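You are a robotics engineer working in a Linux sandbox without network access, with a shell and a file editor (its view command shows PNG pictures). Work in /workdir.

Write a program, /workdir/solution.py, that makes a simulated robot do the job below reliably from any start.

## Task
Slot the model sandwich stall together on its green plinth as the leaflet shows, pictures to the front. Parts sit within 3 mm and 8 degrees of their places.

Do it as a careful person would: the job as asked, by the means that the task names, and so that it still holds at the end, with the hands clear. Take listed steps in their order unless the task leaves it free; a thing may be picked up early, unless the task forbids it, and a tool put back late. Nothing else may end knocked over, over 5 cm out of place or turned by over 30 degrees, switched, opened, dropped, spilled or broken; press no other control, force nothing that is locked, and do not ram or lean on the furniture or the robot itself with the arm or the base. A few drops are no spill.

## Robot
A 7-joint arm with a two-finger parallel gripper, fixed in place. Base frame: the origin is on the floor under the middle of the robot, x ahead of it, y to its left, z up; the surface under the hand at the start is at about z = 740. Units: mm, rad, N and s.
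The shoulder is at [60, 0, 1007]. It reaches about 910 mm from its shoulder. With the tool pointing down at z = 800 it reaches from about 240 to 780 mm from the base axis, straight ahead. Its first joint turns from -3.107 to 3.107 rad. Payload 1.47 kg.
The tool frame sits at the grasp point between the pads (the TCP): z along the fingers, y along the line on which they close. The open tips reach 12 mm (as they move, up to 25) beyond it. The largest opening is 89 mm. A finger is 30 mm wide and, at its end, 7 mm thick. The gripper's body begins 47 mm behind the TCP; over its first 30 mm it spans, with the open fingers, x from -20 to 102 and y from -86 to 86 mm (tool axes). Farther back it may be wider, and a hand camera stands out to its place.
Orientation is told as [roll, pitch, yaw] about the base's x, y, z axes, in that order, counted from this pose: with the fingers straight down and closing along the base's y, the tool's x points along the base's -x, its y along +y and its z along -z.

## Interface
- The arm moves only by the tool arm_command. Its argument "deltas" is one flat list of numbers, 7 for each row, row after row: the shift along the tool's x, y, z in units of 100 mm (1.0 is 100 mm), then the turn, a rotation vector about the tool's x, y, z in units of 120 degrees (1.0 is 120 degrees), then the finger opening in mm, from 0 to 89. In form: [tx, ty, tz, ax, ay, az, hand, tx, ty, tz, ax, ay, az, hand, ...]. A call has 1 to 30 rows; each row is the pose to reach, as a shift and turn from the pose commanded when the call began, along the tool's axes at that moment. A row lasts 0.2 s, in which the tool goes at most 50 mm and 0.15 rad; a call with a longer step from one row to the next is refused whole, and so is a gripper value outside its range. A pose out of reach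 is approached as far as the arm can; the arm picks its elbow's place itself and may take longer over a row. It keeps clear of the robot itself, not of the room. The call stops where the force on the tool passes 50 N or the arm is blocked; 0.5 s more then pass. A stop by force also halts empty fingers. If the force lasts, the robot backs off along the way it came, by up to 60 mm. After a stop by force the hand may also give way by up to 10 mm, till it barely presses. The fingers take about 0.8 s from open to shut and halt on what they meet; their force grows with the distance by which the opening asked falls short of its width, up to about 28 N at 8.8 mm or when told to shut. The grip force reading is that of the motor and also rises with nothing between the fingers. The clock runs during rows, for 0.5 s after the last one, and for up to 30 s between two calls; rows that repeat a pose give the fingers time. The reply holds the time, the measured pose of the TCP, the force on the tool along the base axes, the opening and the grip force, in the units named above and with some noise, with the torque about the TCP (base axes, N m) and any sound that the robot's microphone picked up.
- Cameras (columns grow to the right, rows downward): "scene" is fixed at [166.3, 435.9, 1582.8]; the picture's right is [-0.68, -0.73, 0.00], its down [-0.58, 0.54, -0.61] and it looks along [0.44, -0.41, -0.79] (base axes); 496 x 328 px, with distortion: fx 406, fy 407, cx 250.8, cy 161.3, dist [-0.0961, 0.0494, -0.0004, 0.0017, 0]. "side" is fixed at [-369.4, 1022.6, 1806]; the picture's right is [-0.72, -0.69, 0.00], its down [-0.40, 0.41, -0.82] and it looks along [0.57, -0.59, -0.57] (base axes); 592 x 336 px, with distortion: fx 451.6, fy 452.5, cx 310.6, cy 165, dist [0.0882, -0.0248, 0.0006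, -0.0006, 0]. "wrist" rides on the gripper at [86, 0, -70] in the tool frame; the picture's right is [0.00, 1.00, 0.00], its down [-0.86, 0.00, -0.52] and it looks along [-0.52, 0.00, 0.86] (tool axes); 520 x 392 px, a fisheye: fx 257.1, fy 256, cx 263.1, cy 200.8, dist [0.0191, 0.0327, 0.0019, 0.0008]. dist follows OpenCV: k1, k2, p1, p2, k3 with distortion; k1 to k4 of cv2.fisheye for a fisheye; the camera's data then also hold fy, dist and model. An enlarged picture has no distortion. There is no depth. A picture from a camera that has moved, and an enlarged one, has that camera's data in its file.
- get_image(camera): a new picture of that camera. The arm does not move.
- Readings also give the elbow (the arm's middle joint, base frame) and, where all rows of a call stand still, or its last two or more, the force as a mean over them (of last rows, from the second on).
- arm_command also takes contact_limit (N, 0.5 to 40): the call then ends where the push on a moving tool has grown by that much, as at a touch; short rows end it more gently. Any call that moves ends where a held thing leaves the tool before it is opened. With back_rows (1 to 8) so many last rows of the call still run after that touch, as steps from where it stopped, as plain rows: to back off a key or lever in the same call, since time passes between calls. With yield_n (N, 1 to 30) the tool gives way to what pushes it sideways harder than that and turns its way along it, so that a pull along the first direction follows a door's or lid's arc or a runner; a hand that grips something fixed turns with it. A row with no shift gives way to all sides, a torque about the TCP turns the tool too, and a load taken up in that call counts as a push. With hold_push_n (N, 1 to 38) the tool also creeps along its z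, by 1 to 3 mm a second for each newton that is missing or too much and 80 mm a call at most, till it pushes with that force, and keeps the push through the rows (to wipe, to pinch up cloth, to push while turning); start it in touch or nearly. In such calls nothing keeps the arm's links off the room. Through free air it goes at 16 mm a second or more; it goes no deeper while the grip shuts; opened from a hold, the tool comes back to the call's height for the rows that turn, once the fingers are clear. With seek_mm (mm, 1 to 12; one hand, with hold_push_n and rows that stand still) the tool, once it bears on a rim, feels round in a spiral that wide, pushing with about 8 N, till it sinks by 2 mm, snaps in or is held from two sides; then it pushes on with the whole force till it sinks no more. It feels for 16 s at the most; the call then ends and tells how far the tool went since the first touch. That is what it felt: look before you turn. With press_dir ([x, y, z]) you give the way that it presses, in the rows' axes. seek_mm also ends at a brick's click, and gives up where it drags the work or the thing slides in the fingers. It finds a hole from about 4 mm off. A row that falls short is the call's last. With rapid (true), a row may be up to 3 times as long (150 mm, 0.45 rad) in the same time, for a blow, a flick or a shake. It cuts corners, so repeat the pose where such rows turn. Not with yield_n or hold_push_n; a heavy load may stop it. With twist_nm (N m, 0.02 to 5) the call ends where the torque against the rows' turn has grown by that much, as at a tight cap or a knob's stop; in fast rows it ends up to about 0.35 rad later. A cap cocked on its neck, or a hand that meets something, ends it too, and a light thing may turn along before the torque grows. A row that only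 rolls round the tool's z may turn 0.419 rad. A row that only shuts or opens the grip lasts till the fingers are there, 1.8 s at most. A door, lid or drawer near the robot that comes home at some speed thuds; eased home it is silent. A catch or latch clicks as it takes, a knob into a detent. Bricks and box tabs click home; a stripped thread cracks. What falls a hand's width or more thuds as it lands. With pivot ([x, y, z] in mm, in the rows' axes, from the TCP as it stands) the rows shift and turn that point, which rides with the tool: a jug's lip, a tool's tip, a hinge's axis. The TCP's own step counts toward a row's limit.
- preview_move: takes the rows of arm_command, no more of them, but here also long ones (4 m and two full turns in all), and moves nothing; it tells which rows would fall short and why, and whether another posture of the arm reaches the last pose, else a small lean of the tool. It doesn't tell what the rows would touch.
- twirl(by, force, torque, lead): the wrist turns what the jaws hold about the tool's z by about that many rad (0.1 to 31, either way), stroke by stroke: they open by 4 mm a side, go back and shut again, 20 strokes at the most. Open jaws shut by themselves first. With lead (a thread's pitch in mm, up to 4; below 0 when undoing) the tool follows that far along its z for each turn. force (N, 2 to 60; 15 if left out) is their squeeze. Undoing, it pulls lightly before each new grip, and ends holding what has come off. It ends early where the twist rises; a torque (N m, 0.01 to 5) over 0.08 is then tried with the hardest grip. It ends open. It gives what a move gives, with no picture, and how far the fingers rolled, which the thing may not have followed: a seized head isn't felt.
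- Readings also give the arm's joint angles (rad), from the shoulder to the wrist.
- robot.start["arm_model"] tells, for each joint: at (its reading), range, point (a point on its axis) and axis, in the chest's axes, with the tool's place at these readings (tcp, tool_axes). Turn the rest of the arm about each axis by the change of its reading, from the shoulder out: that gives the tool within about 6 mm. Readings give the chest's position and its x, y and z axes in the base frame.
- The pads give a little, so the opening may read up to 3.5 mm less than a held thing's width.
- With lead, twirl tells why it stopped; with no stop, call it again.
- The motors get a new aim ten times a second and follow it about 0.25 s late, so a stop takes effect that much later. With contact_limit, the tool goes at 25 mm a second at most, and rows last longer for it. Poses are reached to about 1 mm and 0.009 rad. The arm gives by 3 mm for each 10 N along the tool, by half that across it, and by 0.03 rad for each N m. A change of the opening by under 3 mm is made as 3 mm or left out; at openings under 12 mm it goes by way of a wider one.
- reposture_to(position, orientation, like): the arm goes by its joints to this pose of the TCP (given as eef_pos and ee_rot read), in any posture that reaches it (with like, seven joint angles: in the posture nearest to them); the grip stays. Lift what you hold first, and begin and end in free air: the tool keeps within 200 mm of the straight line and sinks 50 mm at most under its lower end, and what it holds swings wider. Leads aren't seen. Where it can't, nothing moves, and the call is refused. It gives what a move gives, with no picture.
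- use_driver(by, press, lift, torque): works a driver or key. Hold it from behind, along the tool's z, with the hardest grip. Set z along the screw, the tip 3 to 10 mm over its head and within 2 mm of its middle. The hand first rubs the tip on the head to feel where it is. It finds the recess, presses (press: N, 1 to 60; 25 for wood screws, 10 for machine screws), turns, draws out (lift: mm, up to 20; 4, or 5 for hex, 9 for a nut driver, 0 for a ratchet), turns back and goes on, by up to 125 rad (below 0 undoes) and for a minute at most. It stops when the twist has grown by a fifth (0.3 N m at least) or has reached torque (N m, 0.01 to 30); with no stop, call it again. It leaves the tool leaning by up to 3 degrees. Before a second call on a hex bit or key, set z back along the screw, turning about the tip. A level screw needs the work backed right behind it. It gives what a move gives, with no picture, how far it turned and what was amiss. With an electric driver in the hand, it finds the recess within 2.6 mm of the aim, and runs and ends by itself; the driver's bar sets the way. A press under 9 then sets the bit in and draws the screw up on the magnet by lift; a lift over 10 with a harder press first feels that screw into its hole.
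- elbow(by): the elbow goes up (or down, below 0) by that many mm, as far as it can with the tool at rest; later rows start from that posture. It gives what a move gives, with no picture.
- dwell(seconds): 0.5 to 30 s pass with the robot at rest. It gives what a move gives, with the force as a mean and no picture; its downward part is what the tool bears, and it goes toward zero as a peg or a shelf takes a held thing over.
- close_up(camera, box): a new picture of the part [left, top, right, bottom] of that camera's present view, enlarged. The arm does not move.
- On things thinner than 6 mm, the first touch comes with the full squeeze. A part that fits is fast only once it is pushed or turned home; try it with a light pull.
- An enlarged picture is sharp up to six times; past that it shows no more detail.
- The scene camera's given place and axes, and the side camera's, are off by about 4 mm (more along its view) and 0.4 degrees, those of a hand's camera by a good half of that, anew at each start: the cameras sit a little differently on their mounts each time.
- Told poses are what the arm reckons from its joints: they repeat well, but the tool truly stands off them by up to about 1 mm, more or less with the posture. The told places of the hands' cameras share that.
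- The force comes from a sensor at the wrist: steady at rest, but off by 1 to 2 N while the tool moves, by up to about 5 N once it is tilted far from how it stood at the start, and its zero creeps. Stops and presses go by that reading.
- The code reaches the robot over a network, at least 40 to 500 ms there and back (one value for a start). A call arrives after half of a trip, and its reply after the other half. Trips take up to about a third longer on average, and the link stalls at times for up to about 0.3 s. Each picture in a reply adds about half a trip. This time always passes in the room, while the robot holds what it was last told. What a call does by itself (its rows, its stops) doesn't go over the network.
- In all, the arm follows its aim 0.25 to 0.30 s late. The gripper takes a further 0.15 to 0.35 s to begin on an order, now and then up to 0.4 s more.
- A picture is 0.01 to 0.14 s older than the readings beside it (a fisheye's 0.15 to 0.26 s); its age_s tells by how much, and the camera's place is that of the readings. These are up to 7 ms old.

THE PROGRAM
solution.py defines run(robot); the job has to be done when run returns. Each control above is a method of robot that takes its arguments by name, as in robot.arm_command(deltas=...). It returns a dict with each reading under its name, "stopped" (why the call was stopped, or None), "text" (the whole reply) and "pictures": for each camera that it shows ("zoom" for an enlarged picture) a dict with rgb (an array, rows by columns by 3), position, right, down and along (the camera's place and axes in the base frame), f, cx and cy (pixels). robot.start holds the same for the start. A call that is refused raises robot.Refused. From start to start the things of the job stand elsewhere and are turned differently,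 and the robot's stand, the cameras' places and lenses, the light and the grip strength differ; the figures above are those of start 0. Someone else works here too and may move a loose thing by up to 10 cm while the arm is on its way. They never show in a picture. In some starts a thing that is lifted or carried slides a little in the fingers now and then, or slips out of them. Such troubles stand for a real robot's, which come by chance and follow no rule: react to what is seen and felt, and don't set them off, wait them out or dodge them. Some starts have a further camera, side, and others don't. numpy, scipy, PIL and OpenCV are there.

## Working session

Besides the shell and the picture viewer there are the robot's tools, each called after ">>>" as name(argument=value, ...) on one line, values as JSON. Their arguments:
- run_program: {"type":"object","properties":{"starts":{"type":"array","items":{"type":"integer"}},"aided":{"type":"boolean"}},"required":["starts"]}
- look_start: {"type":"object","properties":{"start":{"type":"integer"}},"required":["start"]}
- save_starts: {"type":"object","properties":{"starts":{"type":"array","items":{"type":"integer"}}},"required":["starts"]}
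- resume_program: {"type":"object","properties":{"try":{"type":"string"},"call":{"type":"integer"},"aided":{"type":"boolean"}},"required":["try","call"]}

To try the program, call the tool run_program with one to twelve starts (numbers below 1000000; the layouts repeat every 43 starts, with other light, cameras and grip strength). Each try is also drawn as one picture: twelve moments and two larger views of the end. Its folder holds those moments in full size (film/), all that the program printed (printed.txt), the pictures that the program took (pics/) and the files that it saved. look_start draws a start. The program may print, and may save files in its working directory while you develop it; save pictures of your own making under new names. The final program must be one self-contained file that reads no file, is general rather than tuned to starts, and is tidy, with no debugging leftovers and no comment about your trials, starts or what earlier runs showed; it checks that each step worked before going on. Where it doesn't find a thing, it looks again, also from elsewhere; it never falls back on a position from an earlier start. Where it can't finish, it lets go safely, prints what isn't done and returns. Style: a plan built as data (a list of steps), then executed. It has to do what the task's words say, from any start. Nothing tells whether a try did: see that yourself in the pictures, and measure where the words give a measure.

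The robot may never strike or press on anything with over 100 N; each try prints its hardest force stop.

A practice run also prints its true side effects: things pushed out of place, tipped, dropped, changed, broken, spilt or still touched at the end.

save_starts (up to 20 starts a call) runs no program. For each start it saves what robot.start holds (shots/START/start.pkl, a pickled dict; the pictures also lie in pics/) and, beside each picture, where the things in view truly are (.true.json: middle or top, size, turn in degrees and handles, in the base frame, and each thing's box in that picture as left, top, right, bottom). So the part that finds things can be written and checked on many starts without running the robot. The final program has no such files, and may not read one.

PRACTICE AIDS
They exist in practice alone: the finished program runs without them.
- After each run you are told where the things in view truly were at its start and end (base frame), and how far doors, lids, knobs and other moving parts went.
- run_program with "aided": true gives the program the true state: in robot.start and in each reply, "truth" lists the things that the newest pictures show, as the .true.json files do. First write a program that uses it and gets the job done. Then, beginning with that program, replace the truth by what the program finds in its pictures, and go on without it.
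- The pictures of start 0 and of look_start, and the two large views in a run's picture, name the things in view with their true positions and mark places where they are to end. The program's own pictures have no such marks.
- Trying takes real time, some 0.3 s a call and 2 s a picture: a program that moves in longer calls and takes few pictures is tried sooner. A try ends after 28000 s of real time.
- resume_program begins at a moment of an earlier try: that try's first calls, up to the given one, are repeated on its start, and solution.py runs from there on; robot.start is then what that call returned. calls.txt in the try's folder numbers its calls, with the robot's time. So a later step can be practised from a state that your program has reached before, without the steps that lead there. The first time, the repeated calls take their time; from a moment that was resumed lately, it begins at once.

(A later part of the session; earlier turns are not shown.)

```bash
cd /workdir; cat src/6_look.py
```

```text
# ---------------------------------------------------------------- looking

AHEAD = np.array([550.0, 60.0, BENCH])
VANTAGES = corners((390, 620), (-400, -150, 100, 350), (BENCH,))


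def surround(thing, margin):
    """Points that take in a thing with a margin round it."""
    points = apply(thing.pose, np.vstack(thing.shape.solids))
    return (points[:, None] + margin * np.vstack([np.eye(3), -np.eye(3)])).reshape(-1, 3)


def viewpoint(point, yaw, lean, distance):
    """The hand's pose from which its camera sees the point from that side, clear of the fingers."""
    ahead = np.array([86, 0, -70]) + distance * np.array([-0.26, 0, 0.966])
    return pose(point) @ rz(yaw) @ ry(-lean) @ DOWN @ pose(-ahead)


def upright(where):
    result = swing(where[:3, 2], UP) @ where
    result[:3, 3] = where[:3, 3]
    return result


class Workplace:
    """Keeps track of where the things are, and takes the hand about among them."""

    def __init__(self, robot):
        self.arm = Arm(robot)
        self.hand, self.wrist = self.arm.hand, self.arm.cameras["wrist"]
        self.things = {name: Thing(name, shape) for name, shape in SHAPES.items()}
        self.board, self.plinth = self.things["board"], self.things["plinth"]
        self.surroundings = Thing("surroundings", surroundings(143), np.eye(4), self.board)
        self.backdrop = Thing("backdrop", surroundings(190), np.eye(4), self.board)
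        self.lost, self.haunts, self.clutter, self.earlier, self.held = set(), {}, [], [], None

    def present(self):
        return [thing for thing in self.things.values()
                if thing.local is not None and thing not in self.lost]

    def fitted(self):
        return [thing for thing in self.present() if thing.parent is self.plinth]

    def room(self, without=None, clutter=True):
        standing = [thing for thing in self.things.values() if thing.local is not None
                    and thing not in (self.held, without) and thing not in self.lost - {self.plinth}]
        if self.board.local is not None:
            standing.append(self.surroundings)
        return Room([self.arm.base, *standing, *self.clutter * clutter])

    def floor_at(self, points):
        """The points, each put down on what a thing would lie on there."""
        points = np.array(points, float)
        points[:, 2] = BENCH + 16 if self.board.local is None else self.board.pose[2, 3] - 16
        for thing in (self.board, self.plinth):
            if thing in self.present():
                flat = apply(inv(thing.pose), points) * (1, 1, 0)
                points[thing.shape.distance(flat - UP) < 0, 2] = thing.pose[2, 3]
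        return points

    def way_to(self, goal, opening=None):
        gap = max(self.arm.gap, opening or 0)
        return (route(self.arm, goal, self.room(), gap, self.held)
                or self.clutter and route(self.arm, goal, self.room(clutter=False), gap, self.held))

    def travel(self, goal, opening=None):
        """Takes the hand to the goal; tells whether there was a way."""
        arm = self.arm
        for again in range(3):
            arm.raise_elbow()
            rows = self.way_to(goal, opening)
            if not rows:
                return False
            arm.opening = arm.opening if opening is None else opening
            if not arm.follow(rows):
                if arm.stopped:
                    raise Trouble(f"the arm stopped on its way ({arm.stopped})")
                return False
            distance, angle = apart(arm.pose, goal)
            if distance < 3 + again and angle < 1.5 + again:
                return True
        return False

    def go_and_see(self, point, distance, yaws=(-90, 90, 180), slant=0):
        """Takes the camera to where it sees the point, from the first side that it can."""
        room = self.room()
        for (far, lean), yaw in itertools.product(((0, slant), (0, 0), (60, 0), (0, 20), (60, 30)), yaws):
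            goal = viewpoint(point, yaw, lean, distance + far)
            if room.left(goal, self.arm.gap, self.held) > 12 and self.travel(goal):
                return True
        return False

    def fit(self, views, shown, free):
        return fit(views, shown, free, list(dict.fromkeys([self.hand, *self.present(), *shown])))

    def adjust(self, views, shown, mover, spread, least):
        """Keeps a fit if it has at least that quality, and tells whether it has."""
        before = mover.local
        if self.fit(views, [shown], {mover: spread}) >= least:
            return True
        mover.local = before
        return False

    def best_fit(self, views, thing, guesses, spread, weigh=lambda views, thing, quality: quality):
        """Fits a thing from each guess at its local pose, keeps the best and tells its quality."""
        tried = [(0.0, thing.local)]
        for thing.local in guesses:
            tried.append((weigh(views, thing, self.fit(views, [thing], {thing: spread})), thing.local))
        quality, thing.local = max(tried, key=lambda item: item[0])
        return quality

    def overview(self, points):
        """The scene camera's view of the points, aligned on the plinth if that shows well."""
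        view = self.arm.look(np.vstack([points, surround(self.plinth, 0)]), "scene")
        self.adjust([view], self.plinth, view.camera, (1, 1, 0.5, 0, 0, 0.05), 0.8)
        return view

    def survey(self):
        """Finds the plinth, the board and the parts that may have rolled off it."""
        arm, plinth, board = self.arm, self.plinth, self.board
        for thing in self.things.values():
            thing.put(None)
        self.find(plinth)
        board.put(plinth.pose @ inv(at(*HOLDERS["plinth"])))
        parts = [thing for thing in self.things.values() if thing not in (board, plinth)]
        for part in parts:
            part.put(board.pose @ at(*HOLDERS[part.name]), board)
        plinth_views = self.calibrate()
        board.put(plinth.pose @ inv(at(*HOLDERS["plinth"])))
        views = []
        for point in apply(board.pose, [(-150, 0, 0), (150, 0, 0)]):
            if self.go_and_see(point, 330):
                views.append(arm.look(grid(point, 200, 200)))
        self.fit(views, [board], {board: (25, 25, 0, 0, 0, 5)})
        if self.fit(views, [board], {board: (2, 2, 0, 0, 0, 0.4)}) < 0.5:
            raise Trouble("the parts board was not found")
        scene = arm.look(surround(board, 20), "scene")
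        for reach in (4, 1):
            self.fit([scene], self.present(), {scene.camera: reach * np.repeat((1, 0.1), 3)})
        loose = [part for part in parts if part.shape.profile]
        self.lost |= {part for part in loose if not self.confirm(part)}
        for part in loose:
            with contextlib.suppress(Hopeless):
                self.locate(part)
        self.earlier = plinth_views + views
        for view in self.earlier:
            view.known |= {thing: thing.pose for thing in [*self.present(), self.backdrop]}

    def calibrate(self):
        """Feels how high the plinth is, then sees it from three sides to learn how the camera sits."""
        arm, plinth = self.arm, self.plinth
        if (not self.travel(plinth.pose @ at(30, 0, tip_of(0) + 18) @ DOWN, 0)
                or arm.shift(-32 * UP, step=2.5, contact_limit=2.5)):
            raise Trouble("the fingers did not meet the plinth")
        plinth.local[2, 3] = arm.pose[2, 3] - tip_of(0)
        arm.shift(20 * UP)
        views = [arm.look(surround(plinth, 12)) for yaw in (-90, 180, 90)
                 if self.go_and_see(plinth.pose[:3, 3], 230, (yaw,))]
        for _ in range(2 * (len(views) > 1)):
            spots, terms = [], []
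            for view in views:
                self.fit([view], [plinth], {plinth: (4, 4, 0, 0, 0, 1), self.wrist: (0, 0, 2, 0, 0, 0)})
                spots += list(plinth.local[:2, 3])
                terms += list(np.c_[np.eye(2), -view.where(self.hand)[:2, :2]])
            plinth.local[:2, 3], shift = np.linalg.lstsq(terms, spots, rcond=None)[0].reshape(2, 2)
            self.wrist.local = at(*shift, 0) @ self.wrist.local
        free = {plinth: (1, 1, 0, 0, 0, 0.5), self.wrist: (1.5, 1.5, 1.5, 0.25, 0.25, 0.25)}
        if len(views) < 2 or min(self.fit(views, [plinth], free) for _ in range(2)) < 0.8:
            self.wrist.local = arm.mount
            raise Trouble("the plinth did not stay where it was seen")
        return views

    def confirm(self, part):
        """Whether a close look shows the part where it is thought to be."""
        return self.go_and_see(part.centre, 200) and self.refit(part)

    def refit(self, part):
        """Measures a part anew from where the hand is, and tells whether it is still there."""
        spread = (1.5, 1.5, 0.5, 1.5, 1.5, 0) if part.shape.profile else (1, 1, 0.2, 0.8, 0.2, 0.5)
        return self.adjust([self.arm.look(surround(part, 9))], part, part, spread, 0.55)

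    def refit_plinth(self, views):
        """Measures the plinth, which may have been pushed a little, and tells whether that worked."""
        return any(self.adjust(views, self.plinth, self.plinth, spread, least) for spread, least
                   in (((1, 1, 0, 0, 0, 0.4), 0.8), ((6, 6, 0, 0, 0, 4), 0.85)))

    def others(self, thing):
        """All else that pictures may show."""
        things = [other for other in self.present() if not other.rides_on(thing)]
        return things + [self.hand] + [self.backdrop] * (self.board.local is not None)

    def look_for(self, thing, point, reach, height=0):
        """A view round the point that tells for each pixel how much it looks like the thing."""
        view = self.arm.look(np.vstack([grid(point + z * UP, reach, reach) for z in (0, height)]))
        earlier = [old for old in self.earlier if thing in old.known and thing is not self.plinth]
        view.alike = likeness(view, thing, point, self.others(thing), earlier)
        return view

    def candidates(self, view, thing, places, gap, most):
        """Scores and poses of the thing at those of the places that the view shows."""
        places = places[norm(places[:, :2], axis=1) > 260]
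        places = places[~view.hidden(places + 6 * UP, None, self.others(thing))]
        rests = lying(thing.shape, RESTS[thing.name], 15 if thing.shape.profile else 6)
        return search(view, thing.shape, rests, places, gap, most)

    def leads(self, thing, last):
        """The spots at which the thing may be: where it was taken from or brought to, then ever farther off."""
        haunts = [apply(haunt, thing.shape.centre) for haunt in self.haunts.get(thing, ())]
        yield from (self.floor_at([point])[0] for point in haunts if norm((point - last)[:2]) < 120)
        points = self.floor_at([last, last, *sorted(VANTAGES, key=lambda p: norm(p - last))])
        for point, yaws in zip(points, itertools.cycle([(-90, 90, 180), (180, 90, -90)])):
            if self.go_and_see(point, 330, yaws):
                view = self.look_for(thing, point, 180)
                places = self.floor_at(grid(point, 280, max(4, thing.shape.radius / 20)))
                found = [(score, apply(guess, thing.shape.centre))
                         for score, guess in self.candidates(view, thing, places, 45, 8) if score > 0.06]
                found.sort(key=lambda item: -item[0] / (200**2 + norm(item[1] - last) ** 2))
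                yield from (centre for _, centre in found[:4])

    def locate(self, thing):
        if thing in self.lost:
            self.find(thing)

    def find(self, thing):
        """Follows the leads; the less clear a sight of the thing is, the more others it has to beat."""
        last, sights = None if thing.local is None else thing.pose, []
        self.lost.add(thing)
        thing.put(last)
        for lead in self.leads(thing, AHEAD if last is None else thing.centre):
            sights.append(self.examine(thing, lead))
            quality, thing.local, views = max(sights, key=lambda sight: sight[0])
            if quality > max(0.62, 0.8 - 0.04 * len(sights)):
                self.lost.remove(thing)
                if thing.name in TABS or thing.name == "counter":
                    self.tell_face(views, thing, last)
                return self.note_clutter(thing)
            thing.local = last
        raise Hopeless(f"the {thing.name} was not found")

    def examine(self, thing, point):
        """Looks at a spot from several sides; returns the quality and the pose of the best fit, and the views."""
        shape, views = thing.shape, []
        reach, spread = shape.radius + 35, (3, 3, 3, 5, 5, 5)
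        if thing is self.plinth:
            spread = (4, 4, 10 * (self.board.local is None), 0, 0, 3)
        haunts = [haunt for haunt in self.haunts.get(thing, ())
                  if norm((apply(haunt, shape.centre) - point)[:2]) < 50]
        stall = np.vstack([point, *(apply(part.pose, part.shape.skin) for part in self.fitted())]) - point
        height = stall[norm(stall[:, :2], axis=1) < 45, 2].max()
        places = self.floor_at(grid(point, 36, max(2.4, shape.radius / 35)))
        levels = [places] + [places * (1, 1, 0) + (point[2] + height - 6) * UP] * int(height > 70)

        def look_from(*sides):
            for yaws in sides:
                if self.go_and_see(point + height / 2 * UP, 170 + 0.8 * reach, yaws, 12):
                    views.append(self.look_for(thing, point, reach, height))

        def best_of(known, found=()):
            guesses = [*known, *(where for _, where in found)]
            return self.best_fit(views, thing, guesses, spread, self.credence)

        look_from(*[(-90, 90), (180, 135, -135)][:1 if self.board.local is None else 2])
        flat = [found for view in views for level in levels
                for found in self.candidates(view, thing, level, 12, 4)]
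        quality = best_of(haunts, flat)
        if quality < 0.82 and thing is not self.plinth and any(view.alike.mean() > 0.01 for view in views):
            look_from((90, 45, -45))
            best_of([*haunts, thing.local], tumble(views, shape, point, height, self.others(thing)))
            quality = best_of(thing.local @ pose(shape.centre) @ flip @ pose(-shape.centre)
                              for flip in (np.eye(4), rx(180), ry(180), rz(180)))
        return quality, thing.local, views

    def credence(self, views, thing, quality):
        """The quality of a fit, less if it is poor in one view, shows nothing new or sinks into other things."""
        points, others = apply(thing.pose, thing.shape.flesh), self.others(thing)
        values, worst = [], quality
        for view in views:
            seen = view.inside(view.project(points), 1) & ~view.hidden(points, None, others)
            values += list(view.sample(view.alike, points[seen]))
            marks = view.marks(thing, [thing, *others], 200)
            if len(marks[0]) > 12:
                worst = min(worst, quality_of(*view.edges_across(*marks, 4)[:2], np.zeros(1)))
        if len(values) < len(points) / 2:
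            return 0.0
        if all(mismatch(thing.shape, thing.pose, haunt) > 8 for haunt in self.haunts.get(thing, ())):
            sunk = np.any([other.shape.distance(apply(inv(other.pose), points)) < -0.3 for other in others], 0)
            quality *= np.interp(sunk.mean(), (0.015, 0.1), (1, 0.2))
        return (2 * quality + worst) / 3 * min(1.0, np.mean(values) / 0.2)

    def tell_face(self, views, part, before):
        """Takes a plain face for a plate's back; else the part faces as it did, and right way up."""
        if part.name == "counter":
            if part.pose[2, 2] < 0:
                part.local = part.local @ at(0, 0, 6) @ ry(180)
            wrong = part.pose[:3, 1] @ self.board.pose[:3, 1] < 0
        else:
            seen = [(*pattern(view, part, self.others(part)), view) for view in views]
            strength, square, view = max(seen, key=lambda item: item[1])
            wrong = part.pose[:3, 1] @ before[:3, 1] < 0
            if part.name in PLAIN_BACKED and square > 0.25:
                wrong = (apply(inv(part.pose), view.eye)[1] > 0) != (strength < 0.08)
        if wrong:
            part.local = part.local @ rz(180)

    def note_clutter(self, part):
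        """Takes what is coloured on the bench round the part for something to keep off."""
        if part is self.plinth or part.centre[2] > self.board.pose[2, 3] + 25:
            return
        view = self.arm.look(grid(part.centre, 150, 150))
        points = self.floor_at(grid(part.centre, 200, 5))
        seen = view.inside(view.project(points + 10 * UP), 1) & (points[:, 2] < self.board.pose[2, 3] - 8)
        seen &= apply(inv(self.board.pose), points)[:, 1] > -330
        seen &= ~view.hidden(points + 10 * UP, None, [self.surroundings])
        beyond = view.eye + 1.2 * (points + 10 * UP - view.eye)
        seen &= ~view.hidden(beyond, None, [self.hand, *self.present()])
        if seen.sum() < 500:
            return
        tint = view.sample(tints(view), points[seen] + 10 * UP)
        seen[seen] = norm(tint - np.median(tint, 0), axis=1) > 0.3
        mask = cv2.morphologyEx(seen.reshape(81, 81).astype(np.uint8), cv2.MORPH_OPEN, np.ones((4, 4)))
        count, labels = cv2.connectedComponents(mask)
        for label in range(1, count):
            foot = points[labels.ravel() == label]
            foot = foot[ConvexHull(foot[:, :2]).vertices]
            top = (3 * foot + foot.mean(0)) / 4 + 55 * UP
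            heap = Thing("clutter", Shape([np.vstack([foot, foot + 25 * UP, top])]), np.eye(4))
            self.clutter = [old for old in self.clutter if norm(old.centre - heap.centre) > 20] + [heap]
```

```bash
cd /workdir; cat src/7_hold.py
```

```text
# ---------------------------------------------------------------- holding

@dataclass(eq=False)
class Grip:
    """Where the hand is in the frame of the part that it holds, and how wide that is.

    A grip by a flat part's edges tells the pose in which the fingertips are 3 mm off its near face,
    and the shift that takes them on to its far face. It is gentle, as the pads overlap so little.
    """
    hand: np.ndarray
    width: float
    cost: float
    reach: np.ndarray = field(default_factory=lambda: np.zeros(3))

    @property
    def by_edges(self):
        return self.reach.any()

    @property
    def opening(self):
        return self.width + (10 if self.width < 10 else 12)

    @property
    def shut(self):
        return self.width - 5 if self.by_edges else 0

    def holds(self, gap):
        return gap > max(self.shut + 1.2, self.width - 5)


def face_grips(holds, tilts, insets, cost):
    for (rank, (x, z, width)), tilt, inset, flip in itertools.product(holds, tilts, insets, (0, 180)):
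        hand = at(x, 0, z) @ ry(tilt) @ rz(flip) @ DOWN @ at(0, 0, inset - tip_of(width))
        yield Grip(hand, width, cost + 12 * rank - 3 * inset)


def edge_grips(name):
    plane, thickness = SLABS.get(name, (np.eye(4), 3))
    leans = (0, 25, -25, 38, -38, 45, -45, 52, -52, 58, -58)
    for (rank, (x, z, angle, width)), lean, face, flip in itertools.product(
            enumerate(EDGE_HOLDS[name]), leans, (0, 180), (90, 270)):
        for side in {x, -x}:
            over = plane @ at(side, 0, z) @ ry(angle) @ rx(face) @ at(0, -3 - thickness / 2, 0)
            turn = rx(lean - 90) @ rz(flip)
            corner = 13.5 * np.sign(round(turn[1, 0], 3))
            yield Grip(over @ turn @ at(-corner, 0, -tip_of(width)), width, 40 + 8 * rank,
                       over[:3, 1] * (3 + thickness))


def rim_grips(name):
    """Grips by the faces of a flat part, just inside its rim, all round it."""
    plane, thickness = SLABS.get(name, (np.eye(4), 3))
    shape = SHAPES[name]
    middle = apply(inv(plane), shape.centre) * (1, 0, 1)
    for angle in np.radians(range(0, 360, 45)):
        line = middle + np.outer(np.arange(70), (np.cos(angle), 0, np.sin(angle)))
        inside = np.flatnonzero(shape.distance(apply(plane, line)) < -1.4)
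        if len(inside) and inside[-1] > 9:
            x, _, z = line[inside[-1] - 9]
            for grip in face_grips([(0, (x, z, thickness))], range(0, 360, 15), (8,), 45):
                yield Grip(plane @ grip.hand, grip.width, grip.cost)


@functools.lru_cache(maxsize=None)
def grips_for(step):
    """The ways to hold a part. It costs extra if the camera would look down on the parasol."""
    shape = SHAPES[step.part]
    if shape.profile:
        grips = list(face_grips(enumerate(step.holds), range(0, 181, 10), (11, 8, 5.5), 0))
    else:
        grips = list(face_grips(enumerate(step.holds), range(-50, 51, 5), (8,), 0))
    if step.part in EDGE_HOLDS:
        grips += [*rim_grips(step.part), *edge_grips(step.part)]
    for grip in grips:
        if step.part == "parasol" and grip.hand[1, 1] > 0:
            grip.cost += 0.5 * angle_between(grip.hand[:3, 2], -UP)
    alone = Room([Thing(step.part, shape, np.eye(4))])
    return [grip for grip in grips
            if alone.left(pose(grip.reach) @ grip.hand, grip.opening, enough=3) > 1.5]


def pinched(part, grip):
    """The held part's pose in the hand once the pads have centred and squared it."""
    local = part.local
    point = apply(grip.hand, (0, 0, tip_of(grip.width) - 8))
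    spot = apply(local, point) * (1, 0, 1)
    if part.shape.profile:
        squared = swing(local[:3, 2], local[:3, 2] * (1, 0, 1)) @ local
    else:
        squared = swing(local[:3, :3] @ grip.hand[:3, 1], np.array([0, 1.0, 0])) @ local
    return pose(spot - apply(squared, point)) @ squared


def rolls_of(shape, where):
    """The poses that a part may as well be taken to have: a round one's, rolled about its axis."""
    if not shape.profile:
        return [where]
    if abs(where[2, 2]) < 0.98:
        where = where @ rz(np.degrees(np.arctan2(where[2, 1], where[2, 0])))
    rolls = [where @ rz(roll) for roll in ANY]
    return sorted((r for r in rolls if abs(r[2, 1]) < 0.3), key=lambda r: round(abs(r[2, 1]), 1))


def way_out(room, where, gap):
    """The shift, along the fingers or straight up, on which the open hand has the more room."""
    ways = (-40 * where[:3, 2], 40 * UP)
    rooms = [min(room.left(pose(way * share) @ where, gap, enough=6) for share in (0.25, 0.5, 1))
             for way in ways]
    return ways[1] if rooms[1] > rooms[0] + 0.5 else ways[0]


def suits(chain, room, where, grip, lift, margin):
    """Whether the hand has room to open and close at this pose and can go up from it."""
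    states = (0, grip.opening), (lift / 2, grip.opening), (0, grip.width)
    return (where[2, 2] < -0.3 and where[2, 0] > -0.72
            and all(room.left(pose(UP * z) @ where, gap, enough=margin + 1) > margin for z, gap in states)
            and all(chain.solve(pose(UP * z) @ where) is not None for z in (lift, 0)))


@dataclass(eq=False)
class Halt:
    """Where a part may be left: the pose in which it rests, and that in which it is let go."""
    rest: np.ndarray
    where: np.ndarray = None
    cost: float = 0
    step: Step = None       # the joint that takes it there; on the bench there is none
    turn: float = 0


class Ways:
    """Plans how a part gets to its place: at once, or with new grips at one or two stopovers."""

    def __init__(self, job, step):
        self.job, self.step, self.part = job, step, job.things[step.part]
        self.rooms = [job.room(self.part)] + [job.room(self.part, clutter=False)] * bool(job.clutter)
        self.take, self.leave, self.leads_on = map(functools.cache, (self.take, self.leave, self.leads_on))

    def halts_at(self, step, cost=0):
        for turn in step.turns:
            goal = self.job.goal_of(step, turn)
            yield Halt(goal, goal, cost, step, turn)

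    def bench_halts(self):
        """The stopovers at the two best spots before the board: near by, and away from other things."""
        job, shape = self.job, self.part.shape
        points = job.floor_at(apply(job.board.pose, corners(range(-200, 201, 50), (-235,), (0,))))
        room = np.min([other.shape.distance(apply(inv(other.pose), points + 8 * UP))
                       for other in job.present() + job.clutter if other is not self.part], 0)
        order = np.argsort(norm(points - self.part.centre, axis=1) - 10 * np.minimum(room, 100))
        for rank, (stopover, rest) in enumerate(STOPOVERS[self.part.name].items()):
            pairs = zip(lying(shape, [rest], 30), lying(shape, [stopover], 30))
            for point, (rest, where) in itertools.product(points[order[:2]], pairs):
                yield Halt(pose(point) @ rest, pose(point + 4 * UP) @ where, 60 + 2 * rank)

    def ends(self):
        return list(self.halts_at(self.step))

    def stopovers(self):
        """The free slots and the spots on the bench where the part has not yet been left in vain."""
        part = self.part
        halts = [halt for cost, parking in parkings(part.name) for halt in self.halts_at(parking, cost)
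                 if self.rooms[0].around(part.shape, pose(15 * UP) @ halt.where, 4) > 3]
        halts += self.bench_halts()
        for halt in halts:
            halt.cost += 0.04 * norm(halt.where[:2, 3]) + 0.05 * apart(halt.where, part.pose)[1]
        return [halt for halt in halts if all(max(np.divide(apart(halt.where, used), (60, 25))) > 1
                                              for used in self.job.used[part])]

    def take(self, halt, grip, room, margin):
        """The pose in which the part, resting there, can be taken with the grip, or None."""
        return next((roll for roll in rolls_of(self.part.shape, halt.rest)
                     if suits(self.job.arm.chain, room, roll @ grip.hand, grip, 30, margin)), None)

    def leave(self, halt, grip, room, margin):
        """Whether the part, held with the grip, can be left there."""
        lift = halt.step.depth + 8 if halt.step else 21
        return suits(self.job.arm.chain, room, halt.where @ pose(grip.reach) @ grip.hand, grip, lift, margin)

    def leads_on(self, halt, stops):
        """Whether the part gets from the halt to its place with that many stopovers."""
        return any(self.moves(grips_for(self.step), halt, stops, (2,)))

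    def moves(self, grips, start, stops, margins):
        """Each grip, pose and next halt for a way with that many stopovers, the best first.

        The start is None if the part is held already. Less room, and more lean of the hand, cost extra.
        """
        def leans(poses):
            return np.degrees(np.arccos(np.clip(-np.array(poses)[:, 2] @ fingers, -1, 1)))

        halts, shape = self.stopovers if stops else self.ends, self.part.shape
        fingers = np.array([grip.hand[:, 2] for grip in grips]).T
        first = leans(rolls_of(shape, start.rest)).min(0) if start else 0
        second = leans([halt.where for halt in halts])
        steepest = [[56 if halt.step and not shape.profile else 72] for halt in halts]
        cost = np.add.outer([halt.cost for halt in halts],
                            [grip.cost + 25 * self.job.misses[self.part, grip.width] for grip in grips])
        cost = cost + np.where((first > 72) | (second > steepest), np.inf, 0.7 * np.hypot(first, second))
        levels = [(15 * k, self.rooms[0], margin) for k, margin in enumerate(margins)]
        levels += [(200, room, margins[-1]) for room in self.rooms[1:]]
        cost = np.add.outer([level[0] for level in levels], cost).round()
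        order = np.argsort(cost, axis=None, kind="stable")[:np.isfinite(cost).sum()]
        for i, j, k in zip(*np.unravel_index(order, cost.shape)):
            level, halt, grip = levels[i][1:], halts[j], grips[k]
            if stops or self.leave(halt, grip, *level):
                taken = self.take(start, grip, *level) if start else self.part.pose
                if (taken is not None and self.leave(halt, grip, *level)
                        and (not stops or self.leads_on(halt, stops - 1))):
                    yield grip, taken, halt

    def plans(self, grips, start, margins):
        """The best first moves of the ways with no, one and two stopovers."""
        for stops in range(3):
            yield from itertools.islice(self.moves(grips, start, stops, margins), 12)

    def shifts(self):
        """Level shifts along which nothing is in the part's way, those into the open first."""
        job, part, found = self.job, self.part, []
        standing = Room([other for other in job.present() + job.clutter
                         if other not in (part, job.board, job.plinth)])
        for heading in range(0, 360, 30):
            for length in range(10, 101, 10):
                shift = rz(heading)[:3, 0] * length
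                if self.rooms[-1].around(part.shape, pose(shift + 2.5 * UP) @ part.pose, 1) < 0:
                    break
                room = standing.around(part.shape, pose(shift) @ part.pose, 70)
                cost = 0.15 * length + 0.15 * abs(norm((part.centre + shift)[:2]) - 500) - room
                found += [(cost, heading, length)] * (length in (30, 60, 100))
        return [(heading, length) for _, heading, length in sorted(found)]

    def pushes(self):
        """The shifts that shut fingers can give the part, each with their pose behind it, 4 mm up."""
        part, alone = self.part, Room([self.part])
        foot = np.r_[part.centre[:2], apply(part.pose, part.shape.skin)[:, 2].min()]
        leans = [(0, 0, 0)] + [rz(way)[:3, 0] * lean for lean in (20, 38) for way in range(0, 360, 45)]
        for heading, length in self.shifts():
            way = rz(heading)[:3, 0]
            for lean, yaw in itertools.product(leans, (90, 270, 0, 180)):
                turn = pose(turn=lean) @ rz(heading + yaw) @ DOWN @ at(0, 0, -tip_of(0))
                lowest = apply(turn, hand_shape(0).skin)[:, 2].min()
                backs = (pose(foot - lowest * UP - back * way) @ turn for back in range(6, 200, 3))
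                start = pose(4 * UP) @ next(back for back in backs if alone.left(back, 0, enough=5) > 4)
                path = [pose(way * gone) @ start for gone in range(0, length + 5, 8)]
                if (all(self.rooms[-1].left(where, 0, enough=4) > 2.5 for where in path)
                        and all(self.job.arm.chain.solve(where) is not None for where in (start, path[-1]))):
                    yield way * length, start
                    break
```

```bash
cd /workdir; cat src/8_job.py
```

```text
# ---------------------------------------------------------------- the job

AIMS = grid(0, 3.5, 0.1)[:, :2]


def window(aim, size):
    """For each of the AIMS, from 0 to 1, whether it lies within that size of this one."""
    return 1 / (1 + (((AIMS - aim) / size) ** 6).sum(-1))


def chances(step, stops):
    """How likely each of the AIMS is the right one, given where the part has come to a stop so far."""
    chance = 1 / (1 + ((AIMS / (0.7, 0.4)) ** 2).sum(1)) ** 2.5
    rim = np.percentile([step.depth] + [stop[2] for stop in stops], 75)
    for stop in stops:
        caught = window(stop[:2], np.add(step.play, step.bevel))
        chance *= 0.1 + caught if stop[2] < rim - 1 else 1 - 0.7 * caught
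        chance *= 1 - 0.85 * window(stop[:2], step.play)
    return chance


class Job(Workplace):
    """Takes the parts and fits them."""

    def __init__(self, robot):
        super().__init__(robot)
        self.grip, self.doubt = None, False
        self.misses, self.used = collections.Counter(), collections.defaultdict(list)

    def place_of(self, name):
        """A thing's place in the plinth's frame, of the ways it may face the one nearest to its own."""
        step, now = STEPS[name], inv(self.plinth.pose) @ self.things[name].pose
        return min((at(*step.place) @ rz(turn) for turn in step.turns), key=lambda p: apart(p, now)[1])

    def in_place(self, part, within=2.7):
        place = self.plinth.pose @ self.place_of(part.name)
        tilt, angle = angle_between(part.pose[:3, 2], UP), apart(part.pose, place)[1]
        bears = part.name in TABS and part.name in MOUTHS
        return (norm(part.centre - apply(place, part.shape.centre)) < within
                and tilt < (1.9 if bears else 6) and (part.shape.profile or angle < 7))

    def goal_of(self, step, turn):
        """Where the part is to end, given how the things that take it stand."""
        if step.onto[0] not in STEPS:
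            return upright(self.things[step.onto[0]].pose @ at(*step.place) @ rz(turn)) @ step.rest
        ideal, actual = [], []
        for name in step.onto:
            mouth = [(x, 0, MOUTHS[name]) for x in (-10, 10)]
            ideal += list(apply(self.place_of(name), mouth))
            actual += list(apply(inv(self.plinth.pose) @ self.things[name].pose, mouth))
        ideal, actual = (np.array(points)[:, :2] @ (1, 1j) for points in (ideal, actual))
        yaw = np.angle(((actual - actual.mean()) * np.conj(ideal - ideal.mean())).sum())
        middle = actual.mean() + (complex(*step.place[:2]) - ideal.mean()) * np.exp(1j * yaw)
        local = at(middle.real, middle.imag, step.place[2]) @ rz(np.degrees(yaw) + turn)
        return upright(self.plinth.pose @ local)

    def approaches(self, part, where, grip):
        """The poses, with the part not yet between the fingers, from which the hand may go straight to it."""
        goal, alone = where @ grip.hand, Room([Thing(part.name, part.shape, where)])
        for shift in (way_out(self.room(), goal, grip.opening), 30 * UP, 60 * UP):
            nears = [pose(shift * share) @ goal for share in (1, 1.4, 1.8)]
            yield next((near for near in nears if alone.left(near, 0) > 5), nears[-1])

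    def fetch(self, step, part):
        """Takes the part so that it can go in, at once or after new grips; tells whether it could."""
        for grip, where, _ in Ways(self, step).plans(grips_for(step), Halt(part.pose), (5, 2)):
            if any(self.way_to(near, grip.opening) for near in self.approaches(part, where, grip)):
                self.doubt |= part.parent is None and norm(part.centre - self.plinth.centre) < 150
                part.put(where)
                self.pick(part, grip)
                return True
        return False

    def come_near(self, part, grip):
        if not any(self.travel(near, grip.opening) for near in self.approaches(part, part.pose, grip)):
            raise Trouble(f"there is no way to the {part.name}")

    def grasp(self, part, grip):
        """Goes straight to the part and closes the fingers; tells whether they hold it."""
        arm, goal = self.arm, part.pose @ grip.hand
        if not all(arm.line(stop, contact_limit=5) for stop in (between(goal, arm.pose, 0.12), goal)):
            return False
        if grip.by_edges:
            self.reach_down(part.pose[:3, :3] @ grip.reach, grip)
        arm.fingers(grip.shut)
        return grip.holds(arm.gap) and arm.gap < grip.width + 2

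    def pick(self, part, grip):
        self.haunts[part] = [part.pose]
        self.come_near(part, grip)
        if not self.refit(part):
            self.lost.add(part)
            raise Trouble(f"the {part.name} is not where it was")
        if not self.grasp(part, grip):
            self.misses[part, grip.width] += 1
            self.lost.add(part)
            raise Trouble(f"the fingers did not get hold of the {part.name}")
        self.held, self.grip, self.haunts[part] = part, grip, [part.pose]
        part.put(part.pose, self.hand)
        part.local = pinched(part, grip)
        self.arm.shift(UP * 24, step=4, contact_limit=12)
        self.check_hold()
        self.step_aside()

    def step_aside(self):
        """Moves the held part off a neighbour that it would brush on its way up."""
        arm, room = self.arm, self.room()
        shifts = [rz(way)[:3, 0] * length for length in (0, 8, 18) for way in range(0, 360, 45)][7:]
        best = max(shifts, key=lambda shift: min(
            room.left(pose(shift + z * UP) @ arm.pose, arm.gap, self.held, 3) for z in range(0, 61, 15)))
        if best.any():
            arm.shift(best, step=4, contact_limit=3)

    def reach_down(self, way, grip):
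        """Feels for what a plate lies on, and leaves room for the fingers to lengthen as they close."""
        arm = self.arm
        if not arm.shift(way + 3 * unit(way), step=1.5, contact_limit=2):
            arm.line(arm.pose @ at(0, 0, min(0, tip_of(grip.opening) - tip_of(grip.width) + 1.5)))

    def check_hold(self):
        if not self.grip.holds(self.arm.gap):
            raise Trouble(f"the {self.held.name} has slipped out")

    def draw_back(self):
        self.arm.shift(way_out(self.room(), self.arm.pose, self.arm.gap), step=7, contact_limit=6)

    def let_go(self, where, parent=None):
        """Opens the fingers, takes the part to be at that pose and draws the hand away."""
        self.arm.fingers(self.grip.opening)
        self.held.put(where, parent)
        self.held = None
        self.draw_back()

    def nudge(self, step, part):
        """Pushes a part that cannot be taken as it lies into the open."""
        arm, ways = self.arm, Ways(self, step)
        pushes = list(itertools.islice(ways.pushes(), 8))
        good = ((shift, start) for stops in range(2) for shift, start in pushes
                if ways.leads_on(Halt(pose(shift) @ part.pose), stops))
        for shift, start in itertools.chain(good, pushes):
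            if self.travel(pose(way_out(self.room(), start, 0)) @ start, 0):
                break
        else:
            raise Hopeless(f"there is no way to hold the {part.name}")
        self.doubt = True
        self.lost.add(part)
        if not arm.line(start, step=6, contact_limit=3):
            raise Trouble(f"the fingers met something beside the {part.name}")
        arm.shift(UP * (3.5 if arm.shift(-6.5 * UP, step=1.5, contact_limit=2) else 1.3))
        before = arm.pose[:3, 3]
        arm.shift(shift + 4 * unit(shift), step=5, contact_limit=3)
        arm.shift(3 * UP - 4 * unit(shift))
        part.put(pose((arm.pose[:3, 3] - before) * (1, 1, 0)) @ part.pose)
        self.haunts[part] = [part.pose]
        self.draw_back()

    def deliver(self, step, part):
        """Fits the held part, or else leaves it where it can be taken with a better grip."""
        grip = Grip(inv(part.local), self.grip.width, 0)
        for _, _, halt in Ways(self, step).plans([grip], None, (12, 5, 2, 1)):
            if self.seat(halt.step, part, halt.turn) if halt.step else self.put_down(part, halt.where):
                self.used[part].append(halt.where)
                return
        raise Trouble(f"there is no place for the {part.name}")

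    def put_down(self, part, spot):
        """Brings the held part over a spot on the bench, if there is a way, and lowers it till it touches."""
        arm, goal = self.arm, spot @ inv(part.local)
        if not self.travel(pose(21 * UP) @ goal):
            return False
        arm.line(pose(8 * UP) @ goal)
        self.check_hold()
        self.measure_held(arm.look(surround(part, 12)), self.overview(surround(part, 12)))
        arm.shift(-22 * UP, step=2, contact_limit=2, rest=0)
        self.check_hold()
        self.let_go(pose((part.centre - apply(spot, part.shape.centre)) * (1, 1, 0) - 4 * UP) @ spot)
        return True

    def seat(self, step, part, turn):
        """Brings the held part beside its place, if there is a way, slides it in and lets go."""
        base, goal = self.board if "board" in step.onto else self.plinth, self.goal_of(step, turn)
        wait = pose(base.pose[:3, :3] @ (*step.aside, step.depth + 15)) @ goal
        self.haunts[part][1:] = [goal]
        if self.shifted(step) or not self.travel(wait @ inv(part.local)):
            return False
        self.sight(step, part, turn)
        if self.shifted(step):
            return False
        self.feel_in(step, part, turn)
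        self.let_go(self.goal_of(step, turn), base)
        return True

    def sight(self, step, part, turn):
        """Measures what takes the held part, and the part, which may have slid in the fingers."""
        self.check_hold()
        mouth = pose(step.depth * UP) @ self.goal_of(step, turn)
        view = self.arm.look(np.vstack([surround(part, 10), apply(mouth, part.shape.skin)]))
        seen = self.refit_plinth([view])
        scene = self.overview(surround(part, 15))
        seen = seen or self.refit_plinth([scene])
        for name in step.onto:
            if name != "plinth":
                thing = self.things[name]
                tilt = min(0.4, 28 / thing.shape.radius)
                seen |= self.fit_leaning([view], thing, (0.4, 0.4, 0.1, tilt, tilt / 2, tilt)) > 0.8
        if not seen and "board" not in step.onto:
            self.lost.add(self.plinth)
            raise Trouble("the plinth is not where it was")
        self.measure_held(view, scene)

    def measure_held(self, view, scene):
        """Fits the held part, which may have slid down or turned between the pads."""
        part = self.held
        slid = [inv(self.arm.pose) @ pose(-by * UP) @ part.pose for by in (0, 4, 8, 13)]
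        if part.shape.profile:
            self.best_fit([view, scene], part, slid, (2.5, 1, 2.5, 2, 4, 0))
            self.fit([view], [part], {part: (0.7, 0.7, 0.5, 1, 1, 0)})
            return
        across = abs(self.grip.hand[:3, 1])
        spread = np.r_[2 - 1.6 * across, 0.4 + 2.6 * across]
        self.best_fit([view, scene], part, slid, np.maximum(spread, 1.5 * self.grip.by_edges))
        if not self.grip.by_edges:
            self.fit([view], [part], {part: (0.4, 0.4, 0.1, 0.3, 0.2, 0.3)})

    def feel_in(self, step, part, turn):
        """Lowers the part at the likeliest spot, again and again, till it slides home."""
        arm, stops, height = self.arm, [], step.depth + 11
        skin = apply(step.rest, part.shape.skin)
        lead = skin[skin[:, 2] < skin[:, 2].min() + 0.5].mean(0) if step.depth < 30 else 36 * UP

        def offset():
            return apply(step.rest @ inv(self.goal_of(step, turn)) @ part.pose @ inv(step.rest), lead) - lead

        for attempt in range(18):
            goal, chance = self.goal_of(step, turn) @ inv(step.rest), chances(step, stops)
            trials = AIMS[np.argsort(-chance)[:200]]
            best = trials[np.argmax(window(trials[:, None], step.play) @ chance)]
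            for _ in range(5):
                wanted = goal @ at(*best, height) @ step.rest @ inv(part.local)
                if apart(arm.pose, wanted)[1] < 0.35:
                    wanted = pose(goal[:3, :3] @ (np.r_[best, height] - offset())) @ arm.pose
                arm.line(wanted, step=4, contact_limit=4)
                if (window(offset()[:2], step.play) - 0.7 * window(best, step.play)) @ chance > 0:
                    break
            arm.shift(-UP * (offset()[2] + 3 - step.home[0]), step=3, contact_limit=4, rest=0)
            self.check_hold()
            as_before = attempt % 6 and abs(offset()[2] - stops[-1][2]) < 2.5
            if abs(offset()[2]) > 0.85 * step.home[1] and not as_before:
                self.sight(step, part, turn)
            if offset()[2] < step.home[0]:
                raise Trouble(f"the {part.name} has missed its place")
            if offset()[2] < step.home[1]:
                return
            stops.append(offset())
            height = offset()[2] + 3.5
            arm.shift(UP * 3.5, rest=0)
        raise Trouble(f"the {part.name} does not go in")

    def fit_leaning(self, views, part, spread):
        """Fits a part that is at its place, where plates may lean as far as their slots let them."""
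        guesses = [part.local]
        if part.name in TABS:
            guesses += [upright(part.local) @ rx(lean) for lean in (-3, 3)]
        if part.name in ("roof", "sign"):
            guesses += [self.place_of(part.name) @ at(x, 0, 0) for x in (-4, 0, 4)]
        return self.best_fit(views, part, guesses, spread,
                             lambda _, thing, quality: quality * (1 - 0.03 * angle_between(thing.pose[:3, 2], UP)))

    def check(self, part):
        """Looks whether the fitted part is at its place, from other sides too if in doubt."""
        arm, before = self.arm, part.local
        spread = (0.8, 0.8, 1.2, 1, 1, 0 if part.shape.profile else 1)
        views = [arm.look(surround(part, 10)), self.overview(surround(self.plinth, 40))]
        for yaws in ((), (135, 90), (-135, -90)):
            if self.go_and_see(part.centre, 220, yaws):
                views = [view for view in views if view.camera is self.wrist][-1:]
                views.append(arm.look(surround(part, 15)))
            part.local = before
            if self.fit_leaning(views, part, spread) > 0.5 and self.in_place(part):
                return
        self.lost.add(part)
        raise Trouble(f"the {part.name} does not sit at its place")

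    def inspect(self):
        """Looks the stall over from two sides, and sets straight what has come to lean."""
        arm, plinth = self.arm, self.plinth
        self.locate(plinth)
        for _ in range(3):
            points = np.vstack([surround(thing, 12) for thing in (plinth, *self.fitted())])
            views = [arm.look(points) for yaws in ((-120, -90, -150), (120, 90, 150))
                     if self.go_and_see(plinth.centre + 45 * UP, 270, yaws, 10)]
            if not self.refit_plinth(views):
                self.find(plinth)
            leaning = [part for part in self.fitted() if self.leans(views, part)]
            if not any(self.straighten(part) for part in reversed(leaning)):
                break
        self.doubt = False

    def leans(self, views, part):
        """Measures a fitted part, and tells whether it surely stands too far off."""
        before = part.local
        if self.fit_leaning(views, part, (0.8, 0.8, 0.3, 1, 0.5, 0 if part.shape.profile else 0.7)) < 0.6:
            part.local = before
            return False
        return not part.shape.profile and not self.in_place(part, 2.2)

    def straighten(self, part):
        """Takes a fitted part, if there is room for that, and moves it back without lifting it."""
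        arm, room, place = self.arm, self.room(part), self.plinth.pose @ self.place_of(part.name)
        grips = sorted((grip for grip in grips_for(STEPS[part.name]) if grip.cost < 10),
                       key=lambda grip: grip.cost + 0.5 * angle_between(grip.hand[:3, 2], -UP))
        grip = next((grip for grip in grips
                     if suits(arm.chain, room, part.pose @ grip.hand, grip, 30, 3)), None)
        if grip is None:
            return False
        self.come_near(part, grip)
        if self.grasp(part, grip):
            arm.line(place @ grip.hand, step=1.5, contact_limit=5)
            part.put(place, self.plinth)
        arm.fingers(grip.opening)
        self.draw_back()
        return True

    def shifted(self, step):
        """The parts that are to take the step's part but are no longer quite in place."""
        parts = [self.things[name] for name in step.onto if name in STEPS]
        return [part for part in parts if part in self.lost or not self.in_place(part)]

    def do(self, step):
        """Does a step, from whatever state its part is in."""
        part = self.things[step.part]
        for _ in range(10):
            self.locate(self.plinth)
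            self.locate(part)
            if self.held is None:
                if self.in_place(part):
                    return part.put(part.pose, self.plinth)
                if self.fitted() and self.doubt or self.shifted(step):
                    self.inspect()
                for other in self.shifted(step):
                    self.lost.add(other)
                    self.do(STEPS[other.name])
                if not self.fetch(step, part):
                    self.nudge(step, part)
                    continue
            self.deliver(step, part)
            if self.in_place(part):
                return self.check(part)
            self.haunts[part] = [part.pose]
            self.lost.add(part)
        raise Hopeless(f"no grip on the {part.name} lets it go in")

    def recover(self):
        """Gets the hand clear after a trouble, and notes a part that has left it."""
        arm = self.arm
        arm.follow([arm.pose], rest=4)
        self.doubt |= norm((arm.pose[:3, 3] - self.plinth.centre)[:2]) < 200 if self.fitted() else False
        if self.held is None:
            arm.fingers(arm.gap + 10 if arm.opening < arm.gap - 1 else arm.opening)
        elif not self.grip.holds(arm.gap):
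            self.held.put(self.held.pose)
            self.lost.add(self.held)
            self.used[self.held].clear()
            self.held = None
        arm.shift(UP * 30, step=5, contact_limit=10)

    def persist(self, action, *arguments):
        """Does something, trying anew after a trouble; tells whether it is done."""
        for _ in range(10):
            try:
                action(*arguments)
                return True
            except Trouble as trouble:
                print(f"Trouble: {trouble}.")
                with contextlib.suppress(Trouble):
                    self.recover()
                if isinstance(trouble, Hopeless):
                    break
        return False

    def withdraw(self):
        """Takes a part that is still held back to where it came from, and the hand well clear."""
        arm = self.arm
        if self.held is not None:
            if self.travel(pose(25 * UP) @ self.haunts[self.held][0] @ inv(self.held.local)):
                self.check_hold()
            arm.shift(-300 * UP, step=4, contact_limit=2)
            self.let_go(self.held.pose)
        if self.plinth.local is None or not self.go_and_see(self.plinth.centre, 330):
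            arm.shift(80 * UP, contact_limit=5)


def run(robot):
    job, left = Job(robot), list(PLAN)
    if job.persist(job.survey):
        while left and job.persist(job.do, left[0]):
            del left[0]
    if not left:
        job.persist(job.inspect)
    job.persist(job.withdraw)
    print(f"Not fitted: {', '.join(step.part for step in left)}." if left else "The stall is complete.")
```

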